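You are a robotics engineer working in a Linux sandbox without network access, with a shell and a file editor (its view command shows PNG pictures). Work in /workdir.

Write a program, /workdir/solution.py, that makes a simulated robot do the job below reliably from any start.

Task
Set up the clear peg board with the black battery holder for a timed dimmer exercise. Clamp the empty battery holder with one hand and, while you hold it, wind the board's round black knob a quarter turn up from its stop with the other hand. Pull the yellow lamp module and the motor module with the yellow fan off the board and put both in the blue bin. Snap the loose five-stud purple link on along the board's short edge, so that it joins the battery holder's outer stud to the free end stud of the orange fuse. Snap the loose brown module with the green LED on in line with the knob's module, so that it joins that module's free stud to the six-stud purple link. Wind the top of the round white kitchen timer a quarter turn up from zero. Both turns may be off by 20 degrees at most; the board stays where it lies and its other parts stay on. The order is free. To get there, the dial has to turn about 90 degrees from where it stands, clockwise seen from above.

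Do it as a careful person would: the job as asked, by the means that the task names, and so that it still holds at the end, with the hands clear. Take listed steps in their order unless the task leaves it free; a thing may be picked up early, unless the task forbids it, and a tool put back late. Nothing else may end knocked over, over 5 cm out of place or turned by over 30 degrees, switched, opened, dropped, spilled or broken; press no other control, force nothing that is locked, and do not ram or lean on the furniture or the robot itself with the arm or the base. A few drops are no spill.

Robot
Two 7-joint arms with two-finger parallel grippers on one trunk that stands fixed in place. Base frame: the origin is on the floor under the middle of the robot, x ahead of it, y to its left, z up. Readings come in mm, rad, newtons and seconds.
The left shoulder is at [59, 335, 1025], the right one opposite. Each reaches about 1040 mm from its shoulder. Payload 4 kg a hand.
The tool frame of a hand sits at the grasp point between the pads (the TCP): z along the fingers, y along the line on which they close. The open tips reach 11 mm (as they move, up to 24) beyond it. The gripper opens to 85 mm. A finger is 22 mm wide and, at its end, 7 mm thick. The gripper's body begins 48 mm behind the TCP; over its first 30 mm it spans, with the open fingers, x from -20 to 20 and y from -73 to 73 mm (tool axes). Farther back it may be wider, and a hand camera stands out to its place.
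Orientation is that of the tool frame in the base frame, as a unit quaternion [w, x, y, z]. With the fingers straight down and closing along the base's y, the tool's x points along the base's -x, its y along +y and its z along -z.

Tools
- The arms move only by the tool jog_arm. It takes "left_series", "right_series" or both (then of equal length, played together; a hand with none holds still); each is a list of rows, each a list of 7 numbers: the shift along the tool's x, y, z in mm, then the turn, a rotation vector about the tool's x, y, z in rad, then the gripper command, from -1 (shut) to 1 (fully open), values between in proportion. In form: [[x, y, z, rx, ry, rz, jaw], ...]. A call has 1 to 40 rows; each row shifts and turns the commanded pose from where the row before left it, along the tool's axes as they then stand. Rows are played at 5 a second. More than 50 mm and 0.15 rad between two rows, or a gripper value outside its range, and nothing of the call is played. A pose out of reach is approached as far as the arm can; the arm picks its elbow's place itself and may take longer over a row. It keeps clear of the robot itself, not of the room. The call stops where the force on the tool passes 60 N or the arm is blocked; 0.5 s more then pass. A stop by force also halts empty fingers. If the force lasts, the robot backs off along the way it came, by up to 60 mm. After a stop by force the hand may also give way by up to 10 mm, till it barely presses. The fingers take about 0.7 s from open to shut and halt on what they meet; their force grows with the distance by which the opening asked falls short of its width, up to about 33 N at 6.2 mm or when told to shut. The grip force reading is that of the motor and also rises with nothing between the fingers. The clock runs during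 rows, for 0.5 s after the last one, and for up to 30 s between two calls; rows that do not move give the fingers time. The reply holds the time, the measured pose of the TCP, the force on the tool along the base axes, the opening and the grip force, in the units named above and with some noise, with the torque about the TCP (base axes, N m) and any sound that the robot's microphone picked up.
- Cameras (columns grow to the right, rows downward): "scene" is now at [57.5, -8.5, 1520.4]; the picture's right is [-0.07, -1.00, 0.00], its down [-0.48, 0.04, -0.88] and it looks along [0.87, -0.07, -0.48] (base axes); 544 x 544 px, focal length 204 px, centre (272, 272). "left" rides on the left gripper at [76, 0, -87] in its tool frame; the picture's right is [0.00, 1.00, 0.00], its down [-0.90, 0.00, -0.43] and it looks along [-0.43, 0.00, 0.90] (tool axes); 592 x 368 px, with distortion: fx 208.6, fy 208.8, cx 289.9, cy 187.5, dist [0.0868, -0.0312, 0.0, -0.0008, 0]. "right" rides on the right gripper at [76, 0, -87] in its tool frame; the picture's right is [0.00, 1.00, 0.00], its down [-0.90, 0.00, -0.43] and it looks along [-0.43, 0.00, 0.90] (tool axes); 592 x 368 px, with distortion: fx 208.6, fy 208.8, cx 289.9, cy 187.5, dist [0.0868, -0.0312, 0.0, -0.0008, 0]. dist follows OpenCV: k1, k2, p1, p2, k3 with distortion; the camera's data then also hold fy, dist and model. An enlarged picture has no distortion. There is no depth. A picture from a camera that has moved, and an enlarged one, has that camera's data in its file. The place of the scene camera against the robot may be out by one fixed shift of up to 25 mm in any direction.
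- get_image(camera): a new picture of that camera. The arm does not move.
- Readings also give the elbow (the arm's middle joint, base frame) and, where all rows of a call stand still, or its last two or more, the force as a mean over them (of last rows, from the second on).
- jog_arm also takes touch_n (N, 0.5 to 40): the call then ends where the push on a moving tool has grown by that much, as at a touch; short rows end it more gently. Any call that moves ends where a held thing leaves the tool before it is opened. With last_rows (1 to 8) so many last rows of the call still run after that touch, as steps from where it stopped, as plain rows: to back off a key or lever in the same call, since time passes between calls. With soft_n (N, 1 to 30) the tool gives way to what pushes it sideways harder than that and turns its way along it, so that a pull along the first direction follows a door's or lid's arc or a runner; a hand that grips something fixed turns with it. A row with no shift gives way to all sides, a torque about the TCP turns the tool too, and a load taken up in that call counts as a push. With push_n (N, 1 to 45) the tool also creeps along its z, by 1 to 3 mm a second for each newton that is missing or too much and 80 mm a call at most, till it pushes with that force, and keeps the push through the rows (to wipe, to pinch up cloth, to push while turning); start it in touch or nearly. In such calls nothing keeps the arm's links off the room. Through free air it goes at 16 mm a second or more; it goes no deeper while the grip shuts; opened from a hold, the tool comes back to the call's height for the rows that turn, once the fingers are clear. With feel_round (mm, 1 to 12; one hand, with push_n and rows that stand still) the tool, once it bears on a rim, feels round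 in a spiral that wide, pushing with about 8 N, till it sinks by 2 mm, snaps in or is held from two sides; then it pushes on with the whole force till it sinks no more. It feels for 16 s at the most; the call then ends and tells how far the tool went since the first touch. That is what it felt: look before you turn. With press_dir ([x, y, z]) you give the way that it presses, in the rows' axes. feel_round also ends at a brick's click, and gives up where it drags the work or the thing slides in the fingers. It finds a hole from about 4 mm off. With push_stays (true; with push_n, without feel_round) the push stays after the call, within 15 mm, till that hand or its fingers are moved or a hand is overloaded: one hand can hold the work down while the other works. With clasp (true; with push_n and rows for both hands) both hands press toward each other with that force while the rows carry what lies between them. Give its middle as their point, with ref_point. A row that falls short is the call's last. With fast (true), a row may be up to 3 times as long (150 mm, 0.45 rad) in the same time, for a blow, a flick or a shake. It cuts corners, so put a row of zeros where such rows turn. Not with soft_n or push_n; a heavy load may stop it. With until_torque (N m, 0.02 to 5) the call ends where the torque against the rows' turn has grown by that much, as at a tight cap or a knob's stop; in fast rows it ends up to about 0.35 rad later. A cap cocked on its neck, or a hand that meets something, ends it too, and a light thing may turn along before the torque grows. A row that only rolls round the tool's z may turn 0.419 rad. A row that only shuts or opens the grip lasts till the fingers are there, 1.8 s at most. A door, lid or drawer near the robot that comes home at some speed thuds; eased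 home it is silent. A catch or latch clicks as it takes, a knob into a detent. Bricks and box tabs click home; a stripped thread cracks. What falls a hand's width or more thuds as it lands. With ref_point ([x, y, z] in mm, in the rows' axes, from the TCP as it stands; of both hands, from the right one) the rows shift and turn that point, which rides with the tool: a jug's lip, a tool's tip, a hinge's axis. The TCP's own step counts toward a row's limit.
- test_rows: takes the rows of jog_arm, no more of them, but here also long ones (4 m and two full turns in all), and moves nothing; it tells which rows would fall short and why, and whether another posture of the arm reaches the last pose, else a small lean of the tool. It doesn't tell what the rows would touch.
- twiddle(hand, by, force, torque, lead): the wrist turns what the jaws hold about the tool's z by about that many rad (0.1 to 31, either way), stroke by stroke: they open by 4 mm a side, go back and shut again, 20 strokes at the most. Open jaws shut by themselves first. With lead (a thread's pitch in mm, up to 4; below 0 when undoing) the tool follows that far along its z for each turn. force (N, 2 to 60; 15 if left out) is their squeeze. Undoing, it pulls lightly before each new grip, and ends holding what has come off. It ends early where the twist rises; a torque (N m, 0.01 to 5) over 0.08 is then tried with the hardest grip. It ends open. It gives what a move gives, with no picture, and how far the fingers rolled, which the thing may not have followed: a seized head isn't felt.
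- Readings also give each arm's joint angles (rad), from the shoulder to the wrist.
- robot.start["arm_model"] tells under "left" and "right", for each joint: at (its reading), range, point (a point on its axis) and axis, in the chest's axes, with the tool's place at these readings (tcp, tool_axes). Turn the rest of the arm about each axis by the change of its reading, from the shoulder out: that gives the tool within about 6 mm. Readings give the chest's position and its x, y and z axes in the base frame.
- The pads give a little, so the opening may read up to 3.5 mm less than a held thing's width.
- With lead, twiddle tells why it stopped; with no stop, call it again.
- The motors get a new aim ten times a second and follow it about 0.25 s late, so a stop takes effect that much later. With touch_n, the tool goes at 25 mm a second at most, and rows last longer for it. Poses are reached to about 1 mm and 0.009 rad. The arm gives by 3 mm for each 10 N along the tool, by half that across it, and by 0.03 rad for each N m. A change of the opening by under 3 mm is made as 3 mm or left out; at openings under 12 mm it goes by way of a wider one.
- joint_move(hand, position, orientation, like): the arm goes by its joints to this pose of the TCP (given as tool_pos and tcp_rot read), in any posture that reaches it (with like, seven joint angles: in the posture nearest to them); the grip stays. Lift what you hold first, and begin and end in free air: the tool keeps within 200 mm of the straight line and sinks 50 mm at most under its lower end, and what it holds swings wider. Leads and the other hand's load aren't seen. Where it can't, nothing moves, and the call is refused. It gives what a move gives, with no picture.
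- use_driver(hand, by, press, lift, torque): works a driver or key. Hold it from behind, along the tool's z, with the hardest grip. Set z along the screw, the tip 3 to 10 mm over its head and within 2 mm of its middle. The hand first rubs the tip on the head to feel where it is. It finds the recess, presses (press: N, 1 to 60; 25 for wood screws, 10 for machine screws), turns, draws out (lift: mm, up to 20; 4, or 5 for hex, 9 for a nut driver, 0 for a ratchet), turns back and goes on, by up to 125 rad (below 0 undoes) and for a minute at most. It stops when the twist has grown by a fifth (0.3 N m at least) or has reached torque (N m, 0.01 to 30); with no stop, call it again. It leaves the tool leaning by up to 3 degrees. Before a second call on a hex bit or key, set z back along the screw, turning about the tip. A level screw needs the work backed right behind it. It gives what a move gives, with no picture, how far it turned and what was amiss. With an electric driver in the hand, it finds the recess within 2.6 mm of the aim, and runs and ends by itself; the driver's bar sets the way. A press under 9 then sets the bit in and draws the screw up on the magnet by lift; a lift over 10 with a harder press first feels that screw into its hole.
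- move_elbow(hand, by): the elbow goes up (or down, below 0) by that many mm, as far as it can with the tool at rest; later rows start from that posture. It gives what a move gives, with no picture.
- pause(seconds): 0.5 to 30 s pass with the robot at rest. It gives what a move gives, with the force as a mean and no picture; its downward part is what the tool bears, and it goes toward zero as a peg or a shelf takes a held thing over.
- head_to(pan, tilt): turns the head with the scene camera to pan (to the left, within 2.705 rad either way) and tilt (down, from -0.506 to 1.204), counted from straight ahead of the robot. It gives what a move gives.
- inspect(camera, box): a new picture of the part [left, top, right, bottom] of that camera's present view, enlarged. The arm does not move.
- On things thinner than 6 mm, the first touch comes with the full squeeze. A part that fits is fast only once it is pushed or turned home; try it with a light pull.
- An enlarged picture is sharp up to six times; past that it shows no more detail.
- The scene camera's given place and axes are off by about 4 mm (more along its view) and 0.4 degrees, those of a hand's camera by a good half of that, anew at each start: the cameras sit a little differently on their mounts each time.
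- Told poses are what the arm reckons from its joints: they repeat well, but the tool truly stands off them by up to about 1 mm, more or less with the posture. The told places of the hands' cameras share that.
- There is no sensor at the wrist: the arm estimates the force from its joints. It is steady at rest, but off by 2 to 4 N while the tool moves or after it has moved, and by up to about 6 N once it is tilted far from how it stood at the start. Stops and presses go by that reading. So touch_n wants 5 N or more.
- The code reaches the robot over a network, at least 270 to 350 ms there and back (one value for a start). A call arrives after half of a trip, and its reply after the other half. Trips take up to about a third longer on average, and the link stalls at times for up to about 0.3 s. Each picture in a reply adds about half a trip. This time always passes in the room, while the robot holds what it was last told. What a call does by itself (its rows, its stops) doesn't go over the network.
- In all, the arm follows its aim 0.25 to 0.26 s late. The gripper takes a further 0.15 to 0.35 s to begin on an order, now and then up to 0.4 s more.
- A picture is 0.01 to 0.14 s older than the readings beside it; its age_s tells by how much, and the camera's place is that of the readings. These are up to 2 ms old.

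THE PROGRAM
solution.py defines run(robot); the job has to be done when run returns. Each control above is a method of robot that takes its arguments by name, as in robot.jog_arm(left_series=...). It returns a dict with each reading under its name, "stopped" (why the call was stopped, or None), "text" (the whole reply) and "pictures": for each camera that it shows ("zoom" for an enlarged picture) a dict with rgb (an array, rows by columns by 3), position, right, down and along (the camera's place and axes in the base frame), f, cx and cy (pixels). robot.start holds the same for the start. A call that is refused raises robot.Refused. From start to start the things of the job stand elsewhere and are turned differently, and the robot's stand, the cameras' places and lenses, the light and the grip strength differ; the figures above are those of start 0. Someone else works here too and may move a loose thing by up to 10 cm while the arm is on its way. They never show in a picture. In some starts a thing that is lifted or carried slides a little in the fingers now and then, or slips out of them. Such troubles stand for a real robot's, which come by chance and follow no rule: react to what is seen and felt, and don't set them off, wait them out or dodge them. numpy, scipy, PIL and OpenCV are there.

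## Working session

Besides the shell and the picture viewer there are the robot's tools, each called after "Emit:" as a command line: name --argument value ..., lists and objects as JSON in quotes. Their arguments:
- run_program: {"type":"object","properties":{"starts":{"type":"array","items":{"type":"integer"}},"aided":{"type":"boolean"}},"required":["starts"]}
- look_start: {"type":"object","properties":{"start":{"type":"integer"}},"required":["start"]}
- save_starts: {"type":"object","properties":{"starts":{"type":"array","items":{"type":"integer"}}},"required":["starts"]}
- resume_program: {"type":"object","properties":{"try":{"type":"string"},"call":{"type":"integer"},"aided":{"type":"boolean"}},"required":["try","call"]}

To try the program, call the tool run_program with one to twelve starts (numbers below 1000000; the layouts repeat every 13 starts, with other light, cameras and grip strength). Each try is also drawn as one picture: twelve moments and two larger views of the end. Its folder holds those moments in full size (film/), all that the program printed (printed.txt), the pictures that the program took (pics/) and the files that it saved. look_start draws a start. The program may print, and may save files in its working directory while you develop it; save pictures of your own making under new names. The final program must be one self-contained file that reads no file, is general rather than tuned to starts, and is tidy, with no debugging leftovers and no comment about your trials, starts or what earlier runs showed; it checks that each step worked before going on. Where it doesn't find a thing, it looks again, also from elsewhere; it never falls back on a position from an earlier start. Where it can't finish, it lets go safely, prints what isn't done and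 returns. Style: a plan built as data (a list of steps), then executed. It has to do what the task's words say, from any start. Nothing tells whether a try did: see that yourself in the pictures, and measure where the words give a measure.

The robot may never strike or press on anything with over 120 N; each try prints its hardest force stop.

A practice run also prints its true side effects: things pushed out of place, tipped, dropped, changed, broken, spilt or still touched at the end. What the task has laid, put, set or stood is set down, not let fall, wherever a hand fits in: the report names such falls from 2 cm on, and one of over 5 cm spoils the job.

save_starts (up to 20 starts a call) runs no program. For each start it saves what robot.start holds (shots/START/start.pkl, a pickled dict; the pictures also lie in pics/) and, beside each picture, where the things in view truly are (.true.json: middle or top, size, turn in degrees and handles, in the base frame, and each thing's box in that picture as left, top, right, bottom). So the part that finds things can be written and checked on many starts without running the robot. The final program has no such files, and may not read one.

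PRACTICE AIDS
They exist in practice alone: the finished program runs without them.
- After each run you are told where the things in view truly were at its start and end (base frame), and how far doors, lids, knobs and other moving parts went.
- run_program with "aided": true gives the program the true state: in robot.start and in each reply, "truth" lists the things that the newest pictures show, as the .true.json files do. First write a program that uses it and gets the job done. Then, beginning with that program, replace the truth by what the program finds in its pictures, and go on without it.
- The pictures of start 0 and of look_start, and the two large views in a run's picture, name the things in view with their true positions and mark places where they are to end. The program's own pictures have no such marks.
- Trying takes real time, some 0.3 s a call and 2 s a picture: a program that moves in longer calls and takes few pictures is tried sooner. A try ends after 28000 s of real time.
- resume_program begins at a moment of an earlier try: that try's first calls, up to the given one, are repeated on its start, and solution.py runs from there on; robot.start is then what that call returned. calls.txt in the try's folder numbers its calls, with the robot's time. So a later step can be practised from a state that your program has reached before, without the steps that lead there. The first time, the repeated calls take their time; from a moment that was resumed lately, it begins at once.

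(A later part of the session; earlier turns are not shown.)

```bash
cd /workdir/dev; cat e_job.py
```

```text
# ---------------------------------------------------------------- the steps

QUARTER = 90.0
HOLDER_OPENING, KNOB_OPENING, PINCH_DEPTH = 67.0, 28.0, 7.5


class Job(Bench):
    """The steps of the job. Each can be begun again from wherever it broke off."""

    def __init__(self, robot):
        super().__init__(robot)
        self.bin_contents = np.empty((0, 3))
        self.dial_turn = 0.0

    # ------------------------------------------------------------ getting ready

    def find_things(self):
        self.survey([BOARD, BLUE_BIN, RED_BIN, TIMER], self.overview())
        self.place(BOARD)

    def calibrate_hand(self, index):
        """Learn where a hand's camera sits, from three views of the board and one touch."""
        arm = self.arms[index]
        arm.opening = 85.0
        sightings, places = [], []
        for aside in (-80.0 * arm.side, 80.0 * arm.side, 0.0):
            board = self.place(BOARD)
            self.go(arm, self.vantage(arm, board.pose.at, 250.0, aside=aside))
            view = self.look(arm, board.point(block(-150, 130, -110, 90, 10, 10)))
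            place = self.spot(BOARD, [view], board, (230.0, 230.0))
            place = place and fit_board(view, place, BOARD_STUDS, 7, 30.0)
            if place:
                sightings.append((view.picture, *sight_studs(view, place, BOARD_STUDS, 2.5)))
                places.append(place)
                self.places[BOARD.name] = place
        if len(places) < 2 or max(place.distance(places[0]) for place in places) > 20:
            self.search(BOARD)
            raise Trouble("the views of the board do not agree")
        _, board = adjust(sightings, places[-1], HAND_DOUBT + [50, 50, 30, 20])
        probes = [(stud[2], Pose(board.point(stud), attitude(board.yaw + heading)).backed(fingertip(0)))
                  for stud in PROBE_STUDS for heading in range(0, 360, 90)]
        pose, = easiest(((self.effort(arm, pose, hand_points(40), self.obstacles(BOARD)) + height, pose)
                         for height, pose in probes), BOARD.name)
        arm.opening = 0.0
        self.go(arm, pose.raised(35))
        with arm.visit(pose.raised(-14), 0.0, touch=True) as touched:
            if not touched:
                raise Trouble("the board was not felt where it was seen")
            arm.level = self.level = board.z + arm.measured.at[2] - pose.at[2]
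        self.mounts[arm.name], self.places[BOARD.name] = adjust(
            sightings, board._replace(z=arm.level), HAND_DOUBT + [50, 50, 0.01, 20])

    def calibrate_head(self):
        """Learn where the head's camera sits from the measured board, then find all things anew."""
        self.park()
        self.face(0.0)
        board = self.place(BOARD)
        view = self.look(None, board.point(block(-180, 170, -140, 130, 10, 10)))
        seen = self.spot(BOARD, [view], board, (220.0, 220.0))
        seen = seen and fit_board(view, seen, BOARD_STUDS, 6, 30.0)
        if not seen:
            raise Trouble("the head camera cannot make out the board")
        sighting = (view.picture, *sight_studs(view, seen, BOARD_STUDS, 2.5))
        self.mounts["scene"], _ = adjust([sighting], board, HEAD_DOUBT + [0.01] * 4)
        self.survey([BLUE_BIN, RED_BIN, TIMER, LINK, LED], self.overview())

    # ------------------------------------------------------------ taking parts

    def carrier(self, part):
        return next((arm for arm in self.arms if arm.load and arm.load.part is part), None)

    def take(self, arm, part, place, pose):
        """Go in, grip a part and lift it."""
        with arm.visit(pose, arm.opening):
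            arm.grip(0.0)
            if abs(arm.width - part.width) > 3:
                raise Trouble("the fingers did not close on the %s" % part.name)
            arm.load = Load(part, squared(arm.measured.inverse().times(place.pose)), pose)
            self.places.pop(part.name, None)
            self.seated = [other for other in self.seated if other is not part]
            arm.line(pose.raised(24), 4.0)
        self.sounds.clear()
        return arm

    def pull_off(self, part):
        """Pull a module off the board, held by one end so that the other can reach deep into the bin."""
        def plan():
            seat, options = self.seat(part), []
            for arm in self.arms:
                poses = [Pose(seat.point([0, 27.0 * end, 5.5]), attitude(seat.yaw + 90 * end, -25.0))
                         .backed(fingertip(part.width)) for end in (1, -1)]
                efforts = [self.effort(arm, pose, hand_points(32), self.obstacles(BOARD)) for pose in poses]
                if not math.isinf(min(efforts)):
                    pose = poses[np.argmin(efforts)]
                    cost = self.way_into_bin(arm, part, pose.inverse().times(seat.pose))[0]
                    options.append((0.3 * min(efforts) + cost, arm, pose))
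            return easiest(options, part.name)

        arm, pose = self.close_in(BOARD, plan, 32.0)
        return self.take(arm, part, self.seat(part), pose)

    def pick_up(self, part, then):
        """Pick up a loose part; `then` tells the effort of what is to be done with a given hold."""
        opening = part.width + 12

        def plan():
            place, options = self.place(part), []
            obstacles = self.obstacles(BOARD) if self.over_board(place) else self.obstacles()
            for arm, end, along, lean in itertools.product(self.arms, (1, -1), (0, 14, -14), (0, 4, 8, 12)):
                axes = arm.leaned(attitude(place.yaw + 90 * end), place, lean)
                tip = place.point([0, along, 2.0 + 0.15 * lean])
                pose = Pose(tip, axes).backed(fingertip(part.width))
                effort = self.effort(arm, pose, hand_points(opening), obstacles) + 2 * lean + abs(along)
                options.append((effort, arm, pose))
            options = sorted((option for option in options if option[0] < math.inf), key=lambda option: option[0])
            options = [option for arm in self.arms for option in [o for o in options if o[1] is arm][:3]]
            return easiest(((effort + then(arm, part, pose.inverse().times(place.pose))[0], arm, pose)
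                            for effort, arm, pose in options), part.name)

        arm, pose = self.close_in(part, plan, opening)
        return self.take(arm, part, self.place(part), pose)

    def release(self, arm):
        width, arm.load = arm.load.part.width, None
        arm.grip(width + 9)

    # ------------------------------------------------------------ into the bin

    def look_into_bin(self, arm=None):
        """Measure the bin, and note the spots of its floor on which something lies."""
        view = self.locate(BLUE_BIN, arm)
        floor = sheet(self.place(BLUE_BIN), 56.0, 96.0, BIN_FLOOR + 7, 8.0)
        rgb, inside = view.sample(floor)
        taken = (colours(rgb)["blue"] < 0.2) & (rgb.max(axis=-1) > 40) & (inside > 0)
        self.bin_contents = self.place(BLUE_BIN).local(floor[taken])

    def way_into_bin(self, arm, part, hold):
        """The cost of the gentlest way to set a held part down in the bin, its outer pose and its inner."""
        bin_ = self.place(BLUE_BIN)
        held = hold.point(np.vstack(part.shape))
        points = np.vstack([held, hand_points(part.width + 9)])
        shoulder = bin_.local(arm.shoulder)

        def poses(values):
            x, y, heading, pitch, slant, fall = values
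            axes = (Rotation.from_euler("z", heading[:, None], degrees=True).as_matrix() @ DOWNWARD
                    @ Rotation.from_euler("y", pitch[:, None], degrees=True).as_matrix())
            inner = np.column_stack([x, y, BIN_FLOOR + fall - (axes[:, 2] @ held.T).min(axis=1)])
            back = -axes[:, :, 1][:, [1, 0]] * [-1, 1] * np.tan(np.radians(slant))[:, None]
            outer = inner + np.column_stack([back, np.ones(len(x))]) * (BIN_RIM + 15 - BIN_FLOOR - fall)[:, None]
            return axes, outer, inner

        def cost(values):
            axes, outer, inner = poses(values)
            cloud = points @ axes.transpose(0, 2, 1)
            breach = 0.0
            for at in np.linspace(outer, inner, 9):
                span = np.linalg.norm(at - HAND * axes[:, :, 2] - shoulder, axis=1)
                breach = np.maximum.reduce([breach + 0 * span, 6 - room_in_bin(cloud + at[:, None]), span - STRETCH + 4])
            lying = cloud[:, :len(held)] + inner[:, None]
            crowding = 0.0
            if len(self.bin_contents):
                apart = np.linalg.norm(lying[:, ::3, None, :2] - self.bin_contents[:, :2], axis=-1).min(axis=(1, 2))
                crowding = 0.3 * np.maximum(25 - apart, 0)
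            return values[5] + 0.15 * lying[..., 2].mean(axis=1) + crowding + 20 * breach

        heading = bearing(-shoulder)
        bounds = [(-55, 55), (-100, 85), (heading - 60, heading + 60), (-10, 55), (0, 55), (0, 100)]
        best = differential_evolution(cost, bounds, popsize=10, maxiter=110, tol=0.002, mutation=(0.4, 0.8),
                                      recombination=0.9, seed=0, polish=False, vectorized=True, updating="deferred")
        axes, outer, inner = (array[0] for array in poses(best.x[:, None]))
        return best.fun, bin_.pose.times(Pose(outer, axes)), bin_.pose.times(Pose(inner, axes))

    def stow(self, part):
        arm = self.carrier(part)
        if not arm:
            self.look_into_bin()
            arm = self.pull_off(part) if self.is_seated(part) else self.pick_up(part, self.way_into_bin)
        for _ in range(3):
            expected = self.place(BLUE_BIN)
            cost, outer, inner = self.way_into_bin(arm, part, arm.load.hold)
            self.go(arm, outer)
            if not self.measure(arm, BLUE_BIN):
                self.look_into_bin(arm)
            elif self.place(BLUE_BIN).distance(expected) < 5:
                break
        else:
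            raise Trouble("the bin is never where it was last seen")
        with arm.visit(inner.raised(-3), part.width + 9, touch=True):
            if arm.measured.at[2] - inner.at[2] > 18:
                raise Trouble("something in the bin is in the way")
            self.release(arm)
        self.look_into_bin(arm)

    # ------------------------------------------------------------ the knob

    def sight_knob(self, arm):
        """Where the hand's camera sees the knob, and its turn from the stop; None if it doesn't show."""
        board = self.place(BOARD)._replace(z=arm.level)
        seen = knob_top(self.look(arm, board.point(KNOB + block(-20, 20, -20, 20, -5, 5))), board.point(KNOB))
        return seen and (seen[0], (board.yaw - seen[1] + 45.0) % 360.0 - 45.0)

    def gauge_knob(self, arm, pinch):
        """Roll the open hand round the knob: the pinch that is centred on it, and its turn.

        An error of the camera turns with the hand and the knob does not, which tells them apart.
        """
        equations, sides, turns = [0.15 * np.eye(4)[2:]], [np.zeros(2)], []
        for pose in (pinch.turned(-QUARTER), pinch.turned(-QUARTER / 2), pinch):
            arm.line(pose)
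            seen = self.sight_knob(arm)
            if seen:
                equations.append(np.hstack([np.eye(2), pose.axes[:2, :2]]))
                sides.append(seen[0][:2])
                turns.append(seen[1])
        if not turns or np.ptp(turns) > 12:
            raise Trouble("the line on the knob cannot be made out")
        middle = np.linalg.lstsq(np.vstack(equations), np.concatenate(sides), rcond=None)[0][:2]
        return Pose(np.append(middle, pinch.at[2]), pinch.axes), float(np.median(turns))

    def turn_knob(self, arm, pinch):
        """Turn the knob in a light, well centred pinch: any other levers its module off the pegs."""
        for squeeze in (0.7, 0.7, 0.8, 0.85, 0.9, None):
            pinch, turned = self.gauge_knob(arm, pinch)
            if abs(QUARTER - turned) < 9:
                return
            if squeeze:
                arm.settle(pinch)
                arm.grip(KNOB_WIDTH + 2.6, KNOB_WIDTH - squeeze)
                arm.line(pinch.turned(turned - QUARTER - 3))
                arm.grip(KNOB_OPENING)
        raise Trouble("the knob stands at %.0f degrees" % turned)

    def two_hand_poses(self):
        """The hand that clamps the holder and its pose, and the pose in which the other pinches the knob."""
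        board, obstacles, options = self.place(BOARD), self.obstacles(BOARD), []
        for clamp, winder in (self.arms, self.arms[::-1]):
            grips = [(pitch, Pose(board.point(HOLDER), attitude(board.yaw + 90 * end, pitch)).backed(fingertip(HOLDER_WIDTH)))
                     for end in (1, -1) for pitch in range(-24, 25, 8)]
            grips = [(self.effort(clamp, pose, hand_points(HOLDER_OPENING), obstacles) + abs(pitch), pose)
                     for pitch, pose in grips]
            for heading in range(0, 360, 30):
                pinch = Pose(board.point(KNOB) - UP * PINCH_DEPTH, attitude(heading)).backed(fingertip(KNOB_WIDTH))
                sweep = [pinch.turned(-angle) for angle in (0, 30, 60, 95)]
                effort = max(self.effort(winder, pose, hand_points(KNOB_OPENING), obstacles) for pose in sweep)
                if math.isinf(effort) or not winder.reaches(*sweep):
                    continue
                for grip_effort, grip in grips:
                    if grip_effort < math.inf:
                        room = winder.gap_to(clamp, grip, sweep + [sweep[-1].backed(HOVER)])
                        options.append((effort + grip_effort + 2 * max(0.0, 70 - room) if room > 12 else math.inf,
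                                        clamp, grip, pinch))
        return easiest(options, "battery holder and the knob at once")

    @contextmanager
    def clamping(self, arm):
        """Hold the battery holder, about which the open fingers stand."""
        try:
            arm.grip(HOLDER_WIDTH + 0.2, HOLDER_WIDTH - 3)
            if abs(arm.width - HOLDER_WIDTH) > 2:
                raise Trouble("the fingers did not close on the battery holder")
            if self.loosened():
                raise Trouble("the battery holder has come loose")
            yield
        finally:
            arm.grip(HOLDER_OPENING)

    def wind_knob(self):
        """Both hands go in before the clamp shuts, since an arm on its way shakes the other."""
        self.reseat()
        clamp, *poses = self.two_hand_poses()
        winder = self.other(clamp)
        grip, pinch = (self.place(BOARD).pose.inverse().times(pose) for pose in poses)
        _, grip = self.close_in(BOARD, lambda: (clamp, self.place(BOARD).pose.times(grip)), HOLDER_OPENING)
        pinch = self.place(BOARD)._replace(z=winder.level).pose.times(pinch)
        winder.opening = KNOB_OPENING
        with clamp.visit(grip, HOLDER_OPENING):
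            try:
                self.go(winder, pinch.turned(-QUARTER).backed(HOVER), alone=False)
                with winder.visit(pinch.turned(-QUARTER), KNOB_OPENING), self.clamping(clamp):
                    self.turn_knob(winder, pinch)
            finally:
                self.park(winder)

    # ------------------------------------------------------------ pressing

    def press(self, arm, pose, depth):
        """Push down with shut fingers, harder each time, until something snaps. True if it did."""
        snaps = self.sounds["snap"]
        arm.grip(0.0)
        with arm.visit(pose.raised(4), 0.0):
            touched = arm.line(pose.raised(-depth), 1.0, touch_n=TOUCH)
            for force in (14, 18, 24) if touched else ():
                arm.push(force)
                if self.sounds["snap"] > snaps:
                    return True
        return False

    def way_to_press(self, point, yaw):
        """The hand, and its pose with shut fingers on a point, their broad side along `yaw`."""
        options = [(arm, Pose(point, attitude(yaw + end)).backed(fingertip(0))) for arm in self.arms for end in (0, 180)]
        return easiest(((self.effort(arm, pose, hand_points(0), self.obstacles(BOARD))
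                         + 0.05 * np.linalg.norm(pose.at - arm.pose.at), arm, pose) for arm, pose in options), BOARD.name)

    def loosened(self):
        """Whether more joints were heard to pop than to snap."""
        return self.sounds["pop"] > self.sounds["snap"]

    def reseat(self):
        """Press the parts that the hands have strained, until none is loose."""
        for spot in PRESS_SPOTS:
            if self.loosened():
                self.press(*self.close_in(BOARD, lambda: self.way_to_press(
                    self.place(BOARD).point(spot), self.place(BOARD).yaw), 0.0), 5.0)
        self.sounds.clear()

    # ------------------------------------------------------------ snapping parts on

    def way_onto_seat(self, arm, part, hold):
        """The effort of laying a held part on its studs, and the hand's pose for it."""
        seat, options = self.seat(part), []
        for end in (0, 180):
            pose = seat.child(0, 0, 0, end).pose.times(hold.inverse())
            options.append((self.effort(arm, pose, hand_points(part.width + 9), self.obstacles(BOARD)), pose))
        return min(options, key=lambda option: option[0])

    def off_seat(self, part):
        """How far the farther end stud of a part is from the stud that it belongs on."""
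        ends = [place.point(part.studs[[0, -1]])[:, :2] for place in (self.place(part), self.seat(part))]
        return cdist(*ends).min(axis=1).max()

    def lay_on_seat(self, arm):
        part = arm.load.part

        def plan():
            return easiest([(effort, arm, pose) for effort, pose in [self.way_onto_seat(arm, part, arm.load.hold)]],
                           "place of the " + part.name)

        _, pose = self.close_in(BOARD, plan, 0.0)
        with arm.visit(pose.raised(-2), part.width + 9, touch=True):
            if arm.measured.at[2] - pose.at[2] > 8:
                raise Trouble("something is in the way of the %s" % part.name)
            self.places[part.name] = self.seat(part)
            self.release(arm)

    def press_home(self, part):
        def plan():
            place = self.place(part)
            return self.way_to_press(place.point([0, 0, STUD_TOP if part is LINK else PLATE]), place.yaw + 90)

        arm, pose = self.close_in(part, plan, part.width + 12)
        if not self.measure(arm, BOARD) or self.off_seat(part) > 3:
            raise Trouble("the %s does not lie on its studs" % part.name)
        if not self.press(arm, pose, 6.0):
            raise Trouble("the %s did not snap" % part.name)
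        self.seated.append(part)

    def snap_on(self, part):
        if self.carrier(part) or self.off_seat(part) > 3:
            self.lay_on_seat(self.carrier(part) or self.pick_up(part, self.way_onto_seat))
        self.press_home(part)

    # ------------------------------------------------------------ the timer

    def read_scale(self):
        self.face(0.0)
        view = self.look(None, self.place(TIMER).point(block(-45, 45, -45, 45, 20, 70)))
        return dial_scale(view, fit_outline([view], "white", DIAL_SHAPE, [self.place(TIMER)], 3.0)[1])

    def turn_dial(self, angle):
        """One stroke: grip the dial alone and turn it, pressing the timer's base onto the bench."""
        pivot = np.array([-5.0, 0.0, fingertip(2 * DIAL_RADIUS)])

        def plan():
            point, obstacles, options = self.place(TIMER).point([0, 0, DIAL_GRIP]), self.obstacles(TIMER), []
            for arm, pitch, aside in itertools.product(self.arms, range(0, 41, 5), range(-90, 91, 15)):
                turns = [attitude(arm.outward(point) + aside + angle * share, pitch) for share in (0.5, 0.0, -0.5)]
                sweep = [Pose(point - axes @ pivot, axes) for axes in turns]
                effort = max(self.effort(arm, pose, hand_points(80), obstacles) for pose in sweep)
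                options.append((effort + 0.5 * pitch + 0.02 * np.linalg.norm(point - arm.pose.at), arm, sweep[0]))
            return easiest(options, TIMER.name)

        arm, pose = self.close_in(TIMER, plan, 80.0)
        before = self.read_scale()
        down = -UP @ pose.axes
        press = turn("y", math.degrees(math.atan2(down[0], down[2])) / 3) @ down
        with arm.visit(pose, 80.0):
            arm.grip(0.0)
            if abs(arm.width - 2 * DIAL_RADIUS) > 3:
                raise Trouble("the fingers did not close on the dial")
            count = math.ceil(abs(angle) / 3)
            rows = [[0.0, 0.0, 0.0, *map(float, down * math.radians(angle) / count), -1.0]] * count
            arm.push(12, press_dir=press.tolist())
            arm.push(12, rows + arm.rows([arm.pose] * 2), press_dir=press.tolist(), ref_point=pivot.tolist())
            arm.grip(80.0)
            arm.line(arm.drawn_in(arm.pose.backed(45)))
        self.measure(arm, TIMER)
        turned = dial_shift(before, self.read_scale(), angle + 6)
        self.dial_turn += angle if turned is None else turned
        return turned

    def wind_timer(self):
        """Wind in short strokes, a little past the mark, since the dial runs back."""
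        for _ in range(7):
            missing = QUARTER + 6 - self.dial_turn
            if missing < 7:
                return
            self.turn_dial(min(missing, 33.0))
        raise Trouble("the dial has turned only %.0f degrees" % self.dial_turn)

    # ------------------------------------------------------------ the end

    def check_board(self):
        view = self.locate(BOARD)

    def let_go(self):
        """Put back whatever is still held, and take the hands away."""
        for arm in self.arms:
            if arm.load:
                taken = arm.load.taken
                self.go(arm, taken.backed(HOVER))
                with arm.visit(taken, arm.load.part.width + 9, touch=True):
                    self.release(arm)
        self.park()


Step = namedtuple("Step", "text action arguments needed")

PLAN = [
    Step("find the things", Job.find_things, (), True),
    Step("calibrate the left hand", Job.calibrate_hand, (0,), True),
    Step("calibrate the right hand", Job.calibrate_hand, (1,), True),
    Step("calibrate the head camera", Job.calibrate_head, (), False),
    Step("put the lamp module in the blue bin", Job.stow, (LAMP,), False),
    Step("put the fan module in the blue bin", Job.stow, (FAN,), False),
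    Step("clamp the holder and wind the knob", Job.wind_knob, (), False),
    Step("press the board's parts home", Job.reseat, (), False),
    Step("snap on the five-stud link", Job.snap_on, (LINK,), False),
    Step("snap on the LED module", Job.snap_on, (LED,), False),
    Step("check the board", Job.check_board, (), False),
    Step("wind the timer", Job.wind_timer, (), False),
    Step("take the hands clear", Job.let_go, (), False),
]
ATTEMPTS = 4


def attempt(job, step):
    """Carry out a step, beginning again after trouble. True if it worked."""
    for _ in range(ATTEMPTS):
        try:
            step.action(job, *step.arguments)
            return True
        except (Trouble, job.robot.Refused) as trouble:
            print("%s: %s" % (step.text, trouble))
    return False


def run(robot):
    job = Job(robot)
    undone = []
    for index, step in enumerate(PLAN):
        if not attempt(job, step):
            attempt(job, PLAN[-1])
            undone += PLAN[index:-1] if step.needed else [step]
            if step.needed:
                break
    print("Not done: " + "; ".join(step.text for step in undone) if undone else "All steps are done.")
```

```bash
cd /workdir/dev; cat c_vision.py d_bench.py
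```

```text
# ---------------------------------------------------------------- pictures

def ramp(values, low, high):
    return np.clip((values - low) / (high - low), 0.0, 1.0)


def colours(rgb):
    """How well each pixel fits each colour, from 0 to 1."""
    log = np.log(rgb + 8.0)
    red, blue = log[..., 0] - log[..., 1], log[..., 2] - log[..., 1]
    bright = rgb.max(axis=-1)
    lit = ramp(bright, 25, 42)
    neutral = ramp(np.hypot(red - 0.02, blue + 0.03), 0.19, 0.09)
    return {
        "purple": ramp(red, 0.12, 0.22) * ramp(blue, -0.10, 0.03) * ramp(red - blue, 0.6, 0.4) * lit,
        "orange": ramp(red, 0.30, 0.42) * ramp(blue, -0.18, -0.30) * ramp(bright, 70, 100),
        "brown": ramp(red, 0.20, 0.28) * ramp(abs(blue + 0.46), 0.26, 0.14) * ramp(bright, 140, 115) * lit,
        "yellow": ramp(blue, -0.55, -0.8) * ramp(red, 0.45, 0.35),
        "green": ramp(red, -0.05, -0.2) * ramp(blue, -0.05, -0.15) * lit,
        "blue": ramp(blue - red, 0.05, 0.25),
        "red": ramp(red, 0.45, 0.65) * ramp(blue, -0.35, -0.25),
        "black": ramp(bright, 75, 50) * neutral,
        "white": ramp(bright, 70, 95) * neutral,
        "wood": ramp(np.hypot(red - 0.15, blue + 0.26), 0.18, 0.12) * lit,
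    }


class View:
    """An undistorted picture; `mount` corrects the told place and axes of its camera."""

    def __init__(self, picture, mount):
        self.picture = picture
        self.rgb = picture["rgb"]
        told = np.column_stack([picture[name] for name in ("right", "down", "along")])
        self.position = picture["position"] + told @ mount[:3]
        self.axes = told @ Rotation.from_rotvec(mount[3:], degrees=True).as_matrix()

    def pixels(self, points):
        seen = (np.asarray(points, float) - self.position) @ self.axes
        centre = [self.picture["cx"] - 0.5, self.picture["cy"] - 0.5]
        return self.picture["f"] * seen[..., :2] / np.maximum(seen[..., 2:], 1.0) + centre

    def meet(self, pixels, height):
        """Where the rays through the pixels meet a level."""
        flat = (np.asarray(pixels, float) + 0.5 - [self.picture["cx"], self.picture["cy"]]) / self.picture["f"]
        rays = flat @ self.axes[:, :2].T + self.axes[:, 2]
        return self.position + rays * ((height - self.position[2]) / rays[..., 2])[..., None]

    def sample(self, points):
        """The colours at a sheet of points, and how far inside the picture each lies."""
        at = self.pixels(points).astype(np.float32)
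        inside = np.minimum(at, np.array(self.rgb.shape[1::-1], np.float32) - 1 - at).min(axis=-1)
        rgb = cv2.remap(self.rgb, at, None, cv2.INTER_LINEAR, borderMode=cv2.BORDER_REPLICATE)
        return rgb.astype(np.float32), inside


def sheet(place, half_x, half_y, height, step):
    """A level grid of points about a place; columns run along its x, rows along its y."""
    x, y = np.meshgrid(*(step * np.arange(-(half // step), half // step + 1) for half in (half_x, half_y)))
    return place.point(np.stack([x, y, np.full_like(x, height, dtype=float)], axis=-1))


def mosaic(views, points):
    """The colours at a sheet of points, each from the view that has it best."""
    rgb = np.zeros(points.shape, np.float32)
    best = np.zeros(points.shape[:2], np.float32)
    for view in views:
        sampled, inside = view.sample(points)
        better = inside > best
        rgb[better], best[better] = sampled[better], inside[better]
    return rgb, best > 0


def match(views, pattern, around, half, step, yaws, known=None):
    """The place near `around` that best fits a colour pattern, and its score up to 1."""
    points = sheet(around._replace(yaw=0.0), *half, pattern.height, step)
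    rgb, free = mosaic(views, points)
    if known:
        free &= ~known(points)
    maps = {name: (fit * free).astype(np.float32) for name, fit in colours(rgb).items()}
    outlines = [np.array([[x0, y0], [x1, y0], [x1, y1], [x0, y1]]) / step for _, _, x0, x1, y0, y1 in pattern.patches]
    radius = int(max(np.linalg.norm(outline, axis=1).max() for outline in outlines)) + 2
    best = -np.inf, None
    for yaw in yaws:
        kernels = {}
        for (colour, weight, *_), outline in zip(pattern.patches, outlines):
            patch = np.zeros((2 * radius + 1,) * 2, np.float32)
            corners = outline @ turn("z", yaw)[:2, :2].T + radius
            cv2.fillConvexPoly(patch, np.rint(corners * 16).astype(np.int32), 1.0, shift=4)
            kernels[colour] = kernels.get(colour, 0) + patch * (weight / patch.sum())
        fits = [cv2.filter2D(maps[colour], -1, kernel, borderType=cv2.BORDER_CONSTANT)
                for colour, kernel in kernels.items()]
        scores = np.mean(fits, axis=0) if pattern.partly else np.sqrt(np.prod(np.clip(fits, 0.0, 1.0), axis=0))
        index = np.unravel_index(np.argmax(scores), scores.shape)
        if scores[index] > best[0]:
            best = float(scores[index]), Place(*points[index][:2], around.z, wrap(yaw))
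    return best


def find(views, pattern, around, half, known=None):
    """Match a pattern in every turn, then more finely about the best place."""
    _, place = match(views, pattern, around, half, 3.0, np.arange(0.0, pattern.turns, 6.0), known)
    size = max(abs(edge) for patch in pattern.patches for edge in patch[2:]) * 1.3 + 15
    return match(views, pattern, place, (size, size), 1.5, place.yaw + np.arange(-4.5, 5.0, 1.5), known)


def stud_pixel(view, point, within):
    """The pixel of the bright round stud near a point, or None."""
    step, radius = 0.4, 14
    points = sheet(Place(*point, 0.0), *[within + radius * step + 1.0] * 2, 0.0, step)
    rgb, inside = view.sample(points)
    if inside[tuple(np.array(inside.shape) // 2)] < 8:
        return None
    pale = cv2.GaussianBlur(np.log(rgb.min(axis=-1) + 20.0), (0, 0), 1.0)
    down, right = np.gradient(pale / step)
    size = np.hypot(right, down) + 0.06
    y, x = np.mgrid[-radius:radius + 1, -radius:radius + 1].astype(np.float32) * step
    distance = np.hypot(x, y) + 1e-6
    ring = np.exp(-0.5 * ((distance - STUD_RADIUS) / 0.4) ** 2)
    ring /= -ring.sum() * distance
    scores = (cv2.matchTemplate(right / size, ring * x, cv2.TM_CCORR)
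              + cv2.matchTemplate(down / size, ring * y, cv2.TM_CCORR))
    row, column = np.unravel_index(np.argmax(scores), scores.shape)
    if scores[row, column] < 0.35 or not (0 < row < len(scores) - 1 and 0 < column < len(scores) - 1):
        return None
    peak = scores[row - 1:row + 2, column - 1:column + 2]
    fine = [0.5 * (a - c) / (a - 2 * b + c) * step for a, b, c in (peak[1], peak[:, 1])]
    return view.pixels(points[row + radius, column + radius] + [*fine, 0.0])


def sight_studs(view, place, studs, within):
    """Those of the studs that show in the view, and their pixels."""
    found = [(stud, stud_pixel(view, place.point(stud), within)) for stud in studs]
    found = [pair for pair in found if pair[1] is not None]
    return (np.reshape([stud for stud, _ in found], (-1, 3)), np.reshape([pixel for _, pixel in found], (-1, 2)))


def stud_errors(view, place, studs, pixels):
    points = place.point(studs)
    return (view.meet(pixels, points[:, 2]) - points)[:, :2]


def fit_studs(view, starts, studs, least, height_doubt=0.1):
    """The place, refined from one of the starts, on which most studs agree; None if fewer than `least` do."""
    def refine(start):
        place = start
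        for within in (5.0, 4.0, 2.5):
            seen = sight_studs(view, place, studs, within)
            if len(seen[0]) < least:
                return 0, None
            place = Place(*least_squares(
                lambda values: np.append(stud_errors(view, Place(*values), *seen), (values[2] - start.z) / height_doubt),
                place, loss="soft_l1", f_scale=0.5).x)
        return np.count_nonzero(np.linalg.norm(stud_errors(view, place, *seen), axis=1) < 1.6), place

    count, place = max(map(refine, starts), key=lambda fit: fit[0])
    return place if count >= least else None


def fit_board(view, place, studs, least, height_doubt=0.1):
    """Like fit_studs; the board's colours leave its place along its length in some doubt."""
    return fit_studs(view, [place.child(shift, 0, 0) for shift in (0, -7, 7)], studs, least, height_doubt)


def adjust(sightings, board, doubt):
    """The camera's mount correction and the board's place that best explain the sighted studs.

    `doubt` tells how far the six parts of the mount and the four of the place may be out.
    """
    doubt = np.array(doubt, float)

    def split(values):
        return values[:6] * doubt[:6], Place(*(np.array(board) + values[6:] * doubt[6:]))

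    def errors(values):
        mount, place = split(values)
        misses = np.concatenate([stud_errors(View(picture, mount), place, studs, pixels).ravel()
                                 for picture, studs, pixels in sightings]) / 0.6
        return np.concatenate([np.arcsinh(misses), values])

    return split(least_squares(errors, np.zeros(10)).x)


def outline(view, place, shape, scale=1.0):
    """The pixels that a shape of convex pieces covers."""
    mask = np.zeros([int(size * scale) for size in view.rgb.shape[:2]], np.uint8)
    for piece in shape:
        corners = (view.pixels(place.point(piece)) + 0.5) * scale - 0.5
        hull = cv2.convexHull(np.rint(np.clip(corners, -5e3, 5e3) * 16).astype(np.int32))
        cv2.fillConvexPoly(mask, hull, 1, shift=4)
    return mask


def fit_outline(views, colour, shape, starts, first_step):
    """The place at which a shape best covers its colour, and how well its rim fits, up to 1."""
    def evidence(view):
        rgb = cv2.GaussianBlur(view.rgb.astype(np.float32), (0, 0), 0.8)
        fits = colours(rgb)
        return fits[colour] - (1 - fits[colour]) * ramp(rgb.max(axis=-1), 45, 70)

    def climb(place, steps, scale):
        images = [cv2.resize(image, [int(size * scale) for size in image.shape[::-1]], interpolation=cv2.INTER_AREA)
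                  for image in evidences]

        def cover(trial):
            return sum(float(image[outline(view, trial, shape, scale) > 0].sum()) for view, image in zip(views, images))

        best = cover(place), place
        for step in steps:
            for _ in range(12):
                trial = max((cover(moved), moved) for moved in (Place(*(best[1] + step * move)) for move in moves))
                if trial[0] <= best[0]:
                    break
                best = trial
        return best

    evidences = [evidence(view) for view in views]
    moves = np.array([[1, 0, 0, 0], [0, 1, 0, 0], [0, 0, 0, 0.5]])[:2 if len(shape) == 1 else 3]
    moves = np.vstack([moves, -moves])
    _, place = max(climb(start, [first_step, first_step / 2, first_step / 4], 0.35) for start in starts)
    _, place = climb(place, [4.0, 2.0, 1.0, 0.5], 1.0)
    within, without = [], []
    for view, image in zip(views, evidences):
        mask, ring = outline(view, place, shape), np.ones((13, 13), np.uint8)
        within += [image[(mask > 0) & (cv2.erode(mask, ring) == 0)]]
        without += [image[(mask == 0) & (cv2.dilate(mask, ring) > 0)]]
    within, without = np.concatenate(within), np.concatenate(without)
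    return (within.mean() - without.mean()) / 2 if min(len(within), len(without)) > 200 else 0.0, place


def knob_top(view, point):
    """The middle of the knob's top near a point and the bearing of its white line, or None."""
    step, radius = 0.15, 47
    points = sheet(Place(*point, 0.0), 12.5, 12.5, 0.0, step)
    grey = view.sample(points)[0].mean(axis=-1)
    y, x = np.mgrid[-radius:radius + 1, -radius:radius + 1].astype(np.float32) * step
    disc = (np.hypot(x, y) < radius * step).astype(np.float32)
    total, squares = (cv2.matchTemplate(image, disc, cv2.TM_CCORR) for image in (grey, grey ** 2))
    spread = np.sqrt(np.maximum(squares - total ** 2 / disc.sum(), 0.0) + disc.sum())
    fits = []
    for angle in range(-180, 180, 2):
        cos, sin = math.cos(math.radians(angle)), math.sin(math.radians(angle))
        line = ramp(abs(x * cos + y * sin - 3.5), 3.3, 3.0) * ramp(abs(y * cos - x * sin), 0.8, 0.5)
        line = disc * (line - line.sum() / disc.sum())
        scores = cv2.matchTemplate(grey, line / np.linalg.norm(line), cv2.TM_CCORR) / spread
        _, likeness, _, (column, row) = cv2.minMaxLoc(scores)
        fits.append((likeness, angle, row + radius, column + radius))
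    likeness, angle, row, column = max(fits)
    return (points[row, column], angle) if likeness > 0.7 else None


def dial_scale(view, timer):
    """The marks on the side of the dial that faces the camera, unrolled in half degrees."""
    angles = np.radians(bearing(view.position - timer.pose.at) + np.arange(-60.0, 60.0, 0.5))
    around, height = np.meshgrid(angles, np.arange(36.5, 50.0, 0.5))
    rgb, _ = view.sample(timer.pose.at + np.stack([DIAL_RADIUS * np.cos(around), DIAL_RADIUS * np.sin(around), height], -1))
    grey = np.log(rgb.mean(axis=-1))
    return cv2.GaussianBlur(grey, (0, 0), 1.0) - cv2.GaussianBlur(grey, (61, 1), 14.0)


def dial_shift(before, after, most):
    """How far the marks have moved clockwise between two unrolled scales, or None."""
    scores = []
    for shift in range(-8, int(2 * most)):
        old, new = before[2:-2, max(shift, 0):][:, :before.shape[1] - abs(shift)], after[:, max(-shift, 0):]
        scores.append((cv2.matchTemplate(new[:, :old.shape[1]], old, cv2.TM_CCOEFF_NORMED).max(), shift / 2))
    likeness, angle = max(scores)
    return angle if likeness > 0.45 else None


# ---------------------------------------------------------------- knowing the bench

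HOVER = 70.0                                      # a hand looks from this far before it goes in
FREE_HEIGHT, CARRY_HEIGHT = 170.0, 72.0           # least heights of travel over the bench
HAND_DOUBT = [2.5, 2.5, 5.0, 0.25, 0.25, 0.25]    # how far a camera's mount may be out
HEAD_DOUBT = [20.0, 20.0, 20.0, 0.4, 0.4, 0.4]


class Bench:
    """Where things are, how to find them again, and moves that keep clear of them."""

    def __init__(self, robot):
        self.robot = robot
        self.sounds = Counter()
        self.arms = [Arm(robot, name, self.sounds) for name in ("left", "right")]
        self.wide = dict(robot.start["pictures"])
        self.first_poses = {arm.name: arm.pose for arm in self.arms}
        self.mounts = {camera: np.zeros(6) for camera in ("left", "right", "scene")}
        self.pan = None
        self.level = WORK_AREA.z
        self.places = {}
        self.seated = [LAMP, FAN]

    # ------------------------------------------------------------ seeing

    def place(self, thing):
        if thing.name not in self.places:
            self.search(thing)
        return self.places[thing.name]

    def seat(self, part):
        return self.place(BOARD).child(*part.seat, UPPER_LEVEL)

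    def is_seated(self, part):
        return any(part is other for other in self.seated)

    def face(self, pan):
        if pan != self.pan:
            self.robot.head_to(pan=pan, tilt=0.8)
            self.wide["scene"] = self.robot.get_image(camera="scene")["pictures"]["scene"]
            self.pan = pan

    def look(self, arm, points):
        """An enlarged view of the points from a hand's camera or, with no arm, from the head."""
        camera = arm.name if arm else "scene"
        if arm:
            points = self.first_poses[camera].point(arm.measured.local(points))
        size = np.array(self.wide[camera]["rgb"].shape[1::-1], float)
        at = np.clip(View(self.wide[camera], self.mounts[camera]).pixels(points), 0, size)
        half = size / 2 * np.clip(1.05 * (np.ptp(at, axis=0) / size).max(), 1 / 6, 1.0)
        middle = np.clip((at.min(axis=0) + at.max(axis=0)) / 2, half, size - half)
        reply = self.robot.inspect(camera=camera, box=[*map(float, middle - half), *map(float, middle + half)])
        return View(reply["pictures"]["zoom"], self.mounts[camera])

    def overview(self, pan=0.0):
        """Views of the whole work area from the head, with both arms out of the way."""
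        self.park()
        self.face(pan)
        area = WORK_AREA._replace(z=self.level)
        return [self.look(None, area.point(block(x0, x1, y - 240, y + 240, 0, top)))
                for x0, x1, top in ((-390, -100, 40), (-150, 380, BIN_RIM)) for y in (-430, 0, 430)]

    def lookouts(self):
        """Sets of views of the work area, each from somewhere else."""
        for pan in (0.0, 0.3, -0.3):
            yield self.overview(pan)
        for arm in self.arms:
            for x, y in ((-170, 0), (-170, 250), (100, 250), (100, 0)):
                point = WORK_AREA._replace(z=self.level).point([x, y * arm.side, 0])
                self.go(arm, self.vantage(arm, point, 330.0, 35.0))
                yield [self.look(arm, point + block(-300, 300, -400, 400, 0, 0))]

    def unlike(self, thing):
        """A test for points at which other things could be mistaken for this one."""
        boxes = []
        if isinstance(thing, Part):
            boxes += [(self.places[other.name], block(-70, 70, -115, 115, -99, 99))
                      for other in (BLUE_BIN, RED_BIN) if other.name in self.places]
        if thing is LINK and BOARD.name in self.places:
            boxes += [(self.places[BOARD.name], box) for box in BOARD_LINKS]

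        def test(points):
            hidden = np.zeros(points.shape[:-1], bool)
            for place, box in boxes:
                local = place.local(points)
                hidden |= np.all((local > box.min(axis=0)) & (local < box.max(axis=0)), axis=-1)
            return hidden
        return test

    def spot(self, thing, views, around, half):
        """The rough place of a thing in some views, or None."""
        score, place = find(views, thing.pattern, around, half, self.unlike(thing))
        if score < thing.pattern.least:
            return None
        if thing.shape is BIN_SHAPE:
            views = sorted(views, key=lambda view: np.count_nonzero(outline(view, place, BIN_SHAPE, 0.2)))[-2:]
            starts = [place._replace(yaw=yaw) for yaw in range(0, 360, 45)]
            score, place = fit_outline(views, thing.pattern.patches[0][0], BIN_SHAPE, starts, 24.0)
            return place if score > 0.3 else None
        return place._replace(yaw=0.0) if thing is TIMER else place

    def survey(self, things, views):
        """Note the places of those things that the views show. True if they show all."""
        for thing in things:
            place = self.spot(thing, views, WORK_AREA._replace(z=self.level), WORK_HALF)
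            if place:
                self.places[thing.name] = place
        return all(thing.name in self.places for thing in things)

    def search(self, thing):
        self.places.pop(thing.name, None)
        if not any(self.survey([thing], views) for views in self.lookouts()):
            raise Trouble("the %s is nowhere to be seen" % thing.name)

    def board_studs(self):
        """The board's studs that no loose part covers."""
        board, studs = self.place(BOARD), BOARD_STUDS
        for part in (LINK, LED):
            if part.name in self.places:
                covers = board.local(self.places[part.name].point(part.studs))
                studs = studs[cdist(studs[:, :2], covers[:, :2]).min(axis=1) > 12]
        return studs

    def over_board(self, place):
        return np.all(np.abs(self.place(BOARD).local(place.pose.at)[:2]) < [140, 98])

    def measure(self, arm, thing):
        """Measure a thing with the hand's camera from where it is. The view, or None if it isn't there."""
        last = self.place(thing)._replace(z=arm.level)
        reach = np.abs(np.vstack(thing.shape)[:, :2]).max()
        margin = 15.0 if thing is BOARD else 45.0
        view = self.look(arm, np.vstack([last.point(np.vstack(thing.shape)) + shift
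                                         for shift in block(-margin, margin, -margin, margin, 0, 0)]))
        if thing is BLUE_BIN:
            score, place = fit_outline([view], "blue", BIN_SHAPE, [last, last._replace(yaw=last.yaw + 180)], 16.0)
            place = place if score > 0.4 else None
        else:
            place = self.spot(thing, [view], last, (reach + 90.0,) * 2)
        if place and thing is TIMER:
            score, place = fit_outline([view], "white", DIAL_SHAPE, [place], 6.0)
            place = place if score > 0.55 else None
        elif place and thing is BOARD:
            place = fit_board(view, place, self.board_studs(), 5)
        elif place and isinstance(thing, Part):
            place = place._replace(yaw=last.yaw + wrap(2 * (place.yaw - last.yaw)) / 2)
            doubt = 0.1
            if self.over_board(place):
                place, doubt = Place(*view.meet(view.pixels(place.point([0, 0, PLATE])), arm.level + 20)[:2],
                                     arm.level + 20 - PLATE, place.yaw), 10.0
            place = fit_studs(view, [place], thing.studs, min(len(thing.studs), 4), doubt)
        if not place:
            return None
        self.places[thing.name] = place
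        return view

    def vantage(self, arm, point, distance, pitch=0.0, aside=0.0):
        """A pose from which the hand's camera has a point in view, clear of the fingers."""
        axes = attitude(arm.outward(point) + aside, pitch)
        return arm.drawn_in(Pose(point - axes @ ([76.0, 0.0, -87.0] + distance * turn("y", -17)[:, 2]), axes))

    def nearest(self, thing):
        return min(self.arms, key=lambda arm: np.linalg.norm(arm.shoulder - self.place(thing).pose.at))

    def locate(self, thing, arm=None):
        """Measure the board or the bin from above, searching for it if it has gone."""
        arm = arm or self.nearest(thing)
        for aside in (0.0, 40.0, -40.0):
            if thing is BOARD:
                pose = self.vantage(arm, self.place(thing).pose.at, 250.0, aside=aside)
            else:
                pose = self.vantage(arm, self.place(thing).point([0, 0, 60]), 290.0, 42.0, aside / 2)
            self.go(arm, pose)
            view = self.measure(arm, thing)
            if view:
                return view
            self.search(thing)
        raise Trouble("the %s cannot be made out from close by" % thing.name)

    # ------------------------------------------------------------ moving

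    def obstacles(self, *ignored):
        """The boxes that stand on the bench, each with its place."""
        boxes = [(self.places[thing.name], box) for thing in (BOARD, BLUE_BIN, RED_BIN, TIMER)
                 if thing.name in self.places and not any(thing is other for other in ignored) for box in thing.shape]
        if BOARD.name in self.places and not any(BOARD is other for other in ignored):
            boxes += [(self.seat(part), box) for part in self.seated for box in part.shape]
        return boxes

    def other(self, arm):
        return self.arms[arm is self.arms[0]]

    def go(self, arm, goal, alone=True):
        """Take a hand to a pose in free air, no higher than the things on the way demand."""
        other = self.other(arm)
        if alone:
            self.park(other)
        body, obstacles = arm.body(), self.obstacles()

        def room(poses):
            return min(gap(np.vstack([pose.point(body) for pose in poses]), obstacles), arm.gap_to(other, other.pose, poses))

        needed = min(12.0, room([arm.pose, goal]) - 1)
        near = np.linalg.norm((goal.at - arm.pose.at)[:2]) < 110
        lowest = CARRY_HEIGHT if arm.load or near else FREE_HEIGHT
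        for height in arm.level + np.arange(lowest, 280.0, 15.0):
            poses = arm.route(goal, height)
            if room(poses) >= needed:
                arm.follow(poses)
                arm.pose = arm.measured
                return
        raise Trouble("the %s arm has no free way" % arm.name)

    def park(self, *arms):
        for arm in arms or self.arms:
            if np.linalg.norm(arm.pose.at - arm.home.at) > 10:
                self.go(arm, arm.home, alone=False)

    def effort(self, arm, pose, points, obstacles):
        """How awkward it is for a hand to go in to a pose; infinite where it cannot."""
        way = [pose.backed(distance) for distance in np.linspace(HOVER, 0.0, 5)]
        if not arm.reaches(*way):
            return math.inf
        room = gap(np.vstack([step.point(points) for step in way]), obstacles)
        elbow, _, roll = np.abs(arm.bends(pose))
        strain = 3 * roll + 40 * max(0.0, roll - 2.3) + 10 * max(0.0, 0.7 - elbow)
        return math.inf if room < 1.5 else strain + 3 * max(0.0, 15 - room)

    def close_in(self, thing, plan, opening):
        """Hover before the pose that `plan` picks and measure the thing there, until it stays put.

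        Returns the arm and the pose, corrected by the measurement.
        """
        for _ in range(4):
            expected = self.place(thing)
            arm, pose = plan()
            if not arm.load:
                arm.opening = opening
            hovers = [arm.drawn_in(Pose(pose.point([x, 0, z]), pose.axes)) for x, z in ((0, -HOVER), (-35, -HOVER - 20))]
            for viewpoint in hovers + [self.vantage(arm, expected.pose.at, 250.0, aside=aside) for aside in (0, 50)]:
                self.go(arm, viewpoint)
                if self.measure(arm, thing):
                    break
            else:
                self.search(thing)
                continue
            found = self.place(thing)
            if found.distance(expected) < 8 and abs(wrap(found.yaw - expected.yaw)) < 5:
                pose = found.pose.times(expected.pose.inverse()).times(pose)
                if viewpoint is not hovers[0]:
                    self.go(arm, hovers[0])
                arm.line(arm.drawn_in(pose.backed(HOVER - 20)))
                return arm, pose
        raise Trouble("the %s is never where it was last seen" % thing.name)


def easiest(options, what):
    """Of options that begin with their effort, the rest of the easiest."""
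    best = min(options, key=lambda option: option[0], default=[math.inf])
    if math.isinf(best[0]):
        raise Trouble("no hand can get at the %s" % what)
    return best[1:]
```

```bash
cd /workdir/dev; cat y_exp.py y_knob.py z_debug.py; ls ../runs | tail -20
```

```text
RES = {}
def settle2(arm, pose):
    errs = []
    arm.follow([pose.raised(3)] * 2 + [pose] * 4)
    for k in range(7):
        e = (arm.measured.at - pose.at) * [1, 1, 0]; errs.append(round(float(np.linalg.norm(e)), 1))
        if errs[-1] < 0.33: break
        push = -e / np.linalg.norm(e) * (0.9 + 0.25 * (k % 3))
        arm.follow([Pose(pose.at + push, pose.axes)] * 3 + [pose] * 3)
    return errs
def exp_turn(self, arm, pinch):
    v = self.variant
    pinch, turned = self.gauge_knob(arm, pinch)
    sign = -1 if turned < 60 else 1
    start = pinch if sign < 0 else pinch.turned(-QUARTER)
    amount = 90 if sign < 0 else min(90, turned - 8)
    arm.line(start)
    n0 = self.sounds['pop']; marks = ''
    def note(t):
        nonlocal n0, marks
        marks += t * (self.sounds['pop'] - n0); n0 = self.sounds['pop']
    end = start.turned(sign * amount)
    if v[0] == 't':
        top = start.raised(PINCH_DEPTH + 0.4)
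        arm.line(top.raised(8)); arm.grip(0.0); arm.line(top.raised(3))
        arm.line(top.raised(-4), 1.0, touch_n=5); note('T'); F = lambda: arm.reading[arm.name + '_contact_force'][2]; errs = [F()]
        p0 = arm.measured.at; e0 = np.array(arm.reading[arm.name + '_elbow'])
        if v == 'tj':
            q = list(arm.reading[arm.name + '_joint angles']); q[6] += -sign * math.radians(amount) * arm.side
            x, y, z, w = Rotation.from_matrix(end.axes).as_quat()
            arm.reading = self.robot.joint_move(hand=arm.name, position=[float(p0[0]), float(p0[1]), float(p0[2] - 1.2)], orientation=[float(w), float(x), float(y), float(z)], like=[float(a) for a in q]); arm.pose = arm.measured
            for line in arm.reading['text'].splitlines():
                if line.startswith('heard'): self.sounds.update({s: line.count(s) for s in ('pop', 'snap')})
        else:
            f = float(v[1:]); arm.push(f); note('P'); errs.append(F())
            arm.push(f, [[0, 0, 0, 0, 0, float(-sign * math.radians(amount) / 12), -1.0]] * 12)
        note('R'); errs.append(F())
        p1 = arm.measured.at; e1 = np.array(arm.reading[arm.name + '_elbow'])
        arm.line(arm.pose.raised(22), 4.0); arm.pose = arm.measured; note('O'); arm.grip(KNOB_OPENING); arm.line(end.raised(12)); arm.line(end, 5.0)
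    else:
        errs = settle2(arm, start)
        arm.grip(KNOB_WIDTH + 2.6, KNOB_WIDTH - 0.7); note('C')
        p0 = arm.measured.at; e0 = np.array(arm.reading[arm.name + '_elbow'])
        if v in ('base', 'light'): arm.line(end)
        elif v == 'fast':
            arm.jog([[0, 0, 0, 0, 0, float(-sign * math.radians(amount) / 4), arm.opening / 42.5 - 1]] * 4); arm.pose = end
        else:
            q = list(arm.reading[arm.name + '_joint angles']); q[6] += -sign * math.radians(amount) * arm.side
            x, y, z, w = Rotation.from_matrix(end.axes).as_quat()
            arm.reading = self.robot.joint_move(hand=arm.name, position=[float(a) for a in end.at], orientation=[float(w), float(x), float(y), float(z)], like=[float(a) for a in q]); arm.pose = end
            for line in arm.reading['text'].splitlines():
                if line.startswith('heard'): self.sounds.update({s: line.count(s) for s in ('pop', 'snap')})
        note('R'); p1 = arm.measured.at; e1 = np.array(arm.reading[arm.name + '_elbow'])
        arm.grip(KNOB_OPENING); note('O')
    seen = self.sight_knob(arm); got = abs(seen[1] - turned) if seen else -1
    _L('EXP %s %s errs %s moved %s elbow %.0f turned %.0f/%.0f' % (v, marks or '-', errs, p1 - p0, np.linalg.norm(e1 - e0), got, amount))
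    RES.setdefault(v, []).append((marks or '-') + '%+.0f' % (got - amount))
Job.turn_knob = exp_turn
@contextmanager
def clamping(self, arm):
    try:
        arm.grip(*((61.5, 58.3) if self.variant == 'light' else (59.2, 56.0)))
        if self.loosened(): raise Trouble('holder loose')
        yield
    finally:
        arm.grip(HOLDER_OPENING)
Job.clamping = clamping
def trial(job, v):
    job.variant = v; job.wind_knob()
def show(job):
    _print(RES)
PLAN = [s for s in PLAN if s.action in (Job.find_things, Job.calibrate_hand)] + [Step(v, trial, (v,), False) for k in range(3) for v in np.roll(['t3', 't5', 'tj', 'light'], k).tolist()] + [Step('show', show, (), False), PLAN[-1]]
ATTEMPTS = 2
PLAN = [s for s in PLAN if s.action in (Job.find_things, Job.calibrate_hand, Job.wind_knob, Job.reseat, Job.let_go)]


# ---- debugging tail
import traceback
np.set_printoptions(precision=1, suppress=True, linewidth=200)
_NAMES = {BOARD.name: 'practice board', BLUE_BIN.name: 'spares bin', TIMER.name: 'dial', LINK.name: 'five-stud link', LED.name: 'green led module', LAMP.name: 'lamp module', FAN.name: 'fan motor'}
_LOG = []
class _Proxy:
    def __init__(s, robot):
        s.r = robot; s.start = robot.start; s.Refused = robot.Refused; s.T = {}; s.t = 0; s.n = 0; s.last = {}
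    def __getattr__(s, name):
        def call(**k):
            r = getattr(s.r, name)(**k); s.n += 1; s.t = r.get('time', s.t)
            if r.get('truth') is not None:
                s.last = {t['name']: t for t in r['truth']}; s.T.update(s.last)
            heard = [l for l in r['text'].splitlines() if l.startswith('heard') or 'reach' in l]
            if name in ('jog_arm', 'twiddle'):
                h = k.get('hand') or ('left' if 'left_series' in k else 'right')
                opts = {a: b for a, b in k.items() if 'series' not in a and a in ('touch_n', 'push_n', 'by')}
                _L('  %s %s n=%d %s p=%s F=%s w=%.1f g=%.0f q7=%.2f %s %s' % (name[:3], h[0], len(k.get(h + '_series', [])), opts or '', np.array(r[h + '_tool_pos']), np.array(r[h + '_contact_force']), r[h + '_width'], r[h + '_gripper_force'], r[h + '_joint angles'][6], (r['stopped'] or '')[15:75], heard or ''))
            return r
        return call
def _L(text):
    _LOG.append('%3d %5.1f %s' % (_P.n, _P.t, text))
_measure = Bench.measure
def _m(self, arm, thing):
    v = _measure(self, arm, thing); p = self.places.get(thing.name); t = _P.last.get(_NAMES[thing.name])
    _L('MEASURE %s %s %s %s truth %s' % (arm.name[0], thing.name, 'ok' if v else 'FAILED', np.array(p), t and (t['centre'], t.get('yaw'), t.get('tilt'), t.get('now'))))
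    return v
Bench.measure = _m
def _wrap(owner, name, show):
    f = getattr(owner, name) if owner else globals()[name]
    def g(*a, **k):
        r = f(*a, **k); _L('%s %s' % (name.upper(), show(r, *a))); return r
    setattr(owner, name, g) if owner else globals().__setitem__(name, g)
_wrap(Bench, 'survey', lambda r, s, things, v: {t.name: np.array(s.places.get(t.name)) for t in things})
_wrap(Job, 'sight_knob', lambda r, *a: (r and (r[0].round(2).tolist(), round(r[1])), _P.T.get('dimmer knob', {}).get('now')))
_wrap(Job, 'gauge_knob', lambda r, *a: (r[0].at.round(2).tolist(), r[1]))
_wrap(None, 'dial_shift', lambda r, *a: (r, _P.T.get('dial', {}).get('now')))
_wrap(Job, 'off_seat', lambda r, *a: round(r, 1))
_attempt = attempt
def attempt(job, step):
    _L('== %s %s' % (step.text, dict(+job.sounds) or '')); return _attempt(job, step)
_print = print
def print(*a):
    _L('PRINT ' + ' '.join(map(str, a))); _print('%.0f' % _P.t, *a)
_run = run
def run(robot):
    global _P
    _P = _Proxy(robot)
    try:
        _run(_P)
    except Exception:
        _print(traceback.format_exc()[-900:])
    _print('sounds', ' '.join(l[l.index('heard') + 7:-2].replace('pop', 'P').replace('snap', 'S').replace(', ', '') + '@%.0f' % float(l.split()[1]) for l in _LOG if 'heard' in l))
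    open('log.txt', 'w').write('\n'.join(_LOG) + '\n')
039_start33
040_start33
041_start33
042_start33
043_start33
044_start33
045_start33
046_start33
047_start26
047_start28
047_start30
047_start33
048_start28
048_start30
048_start31
048_start33
049_start28
049_start30
049_start31
049_start33
```

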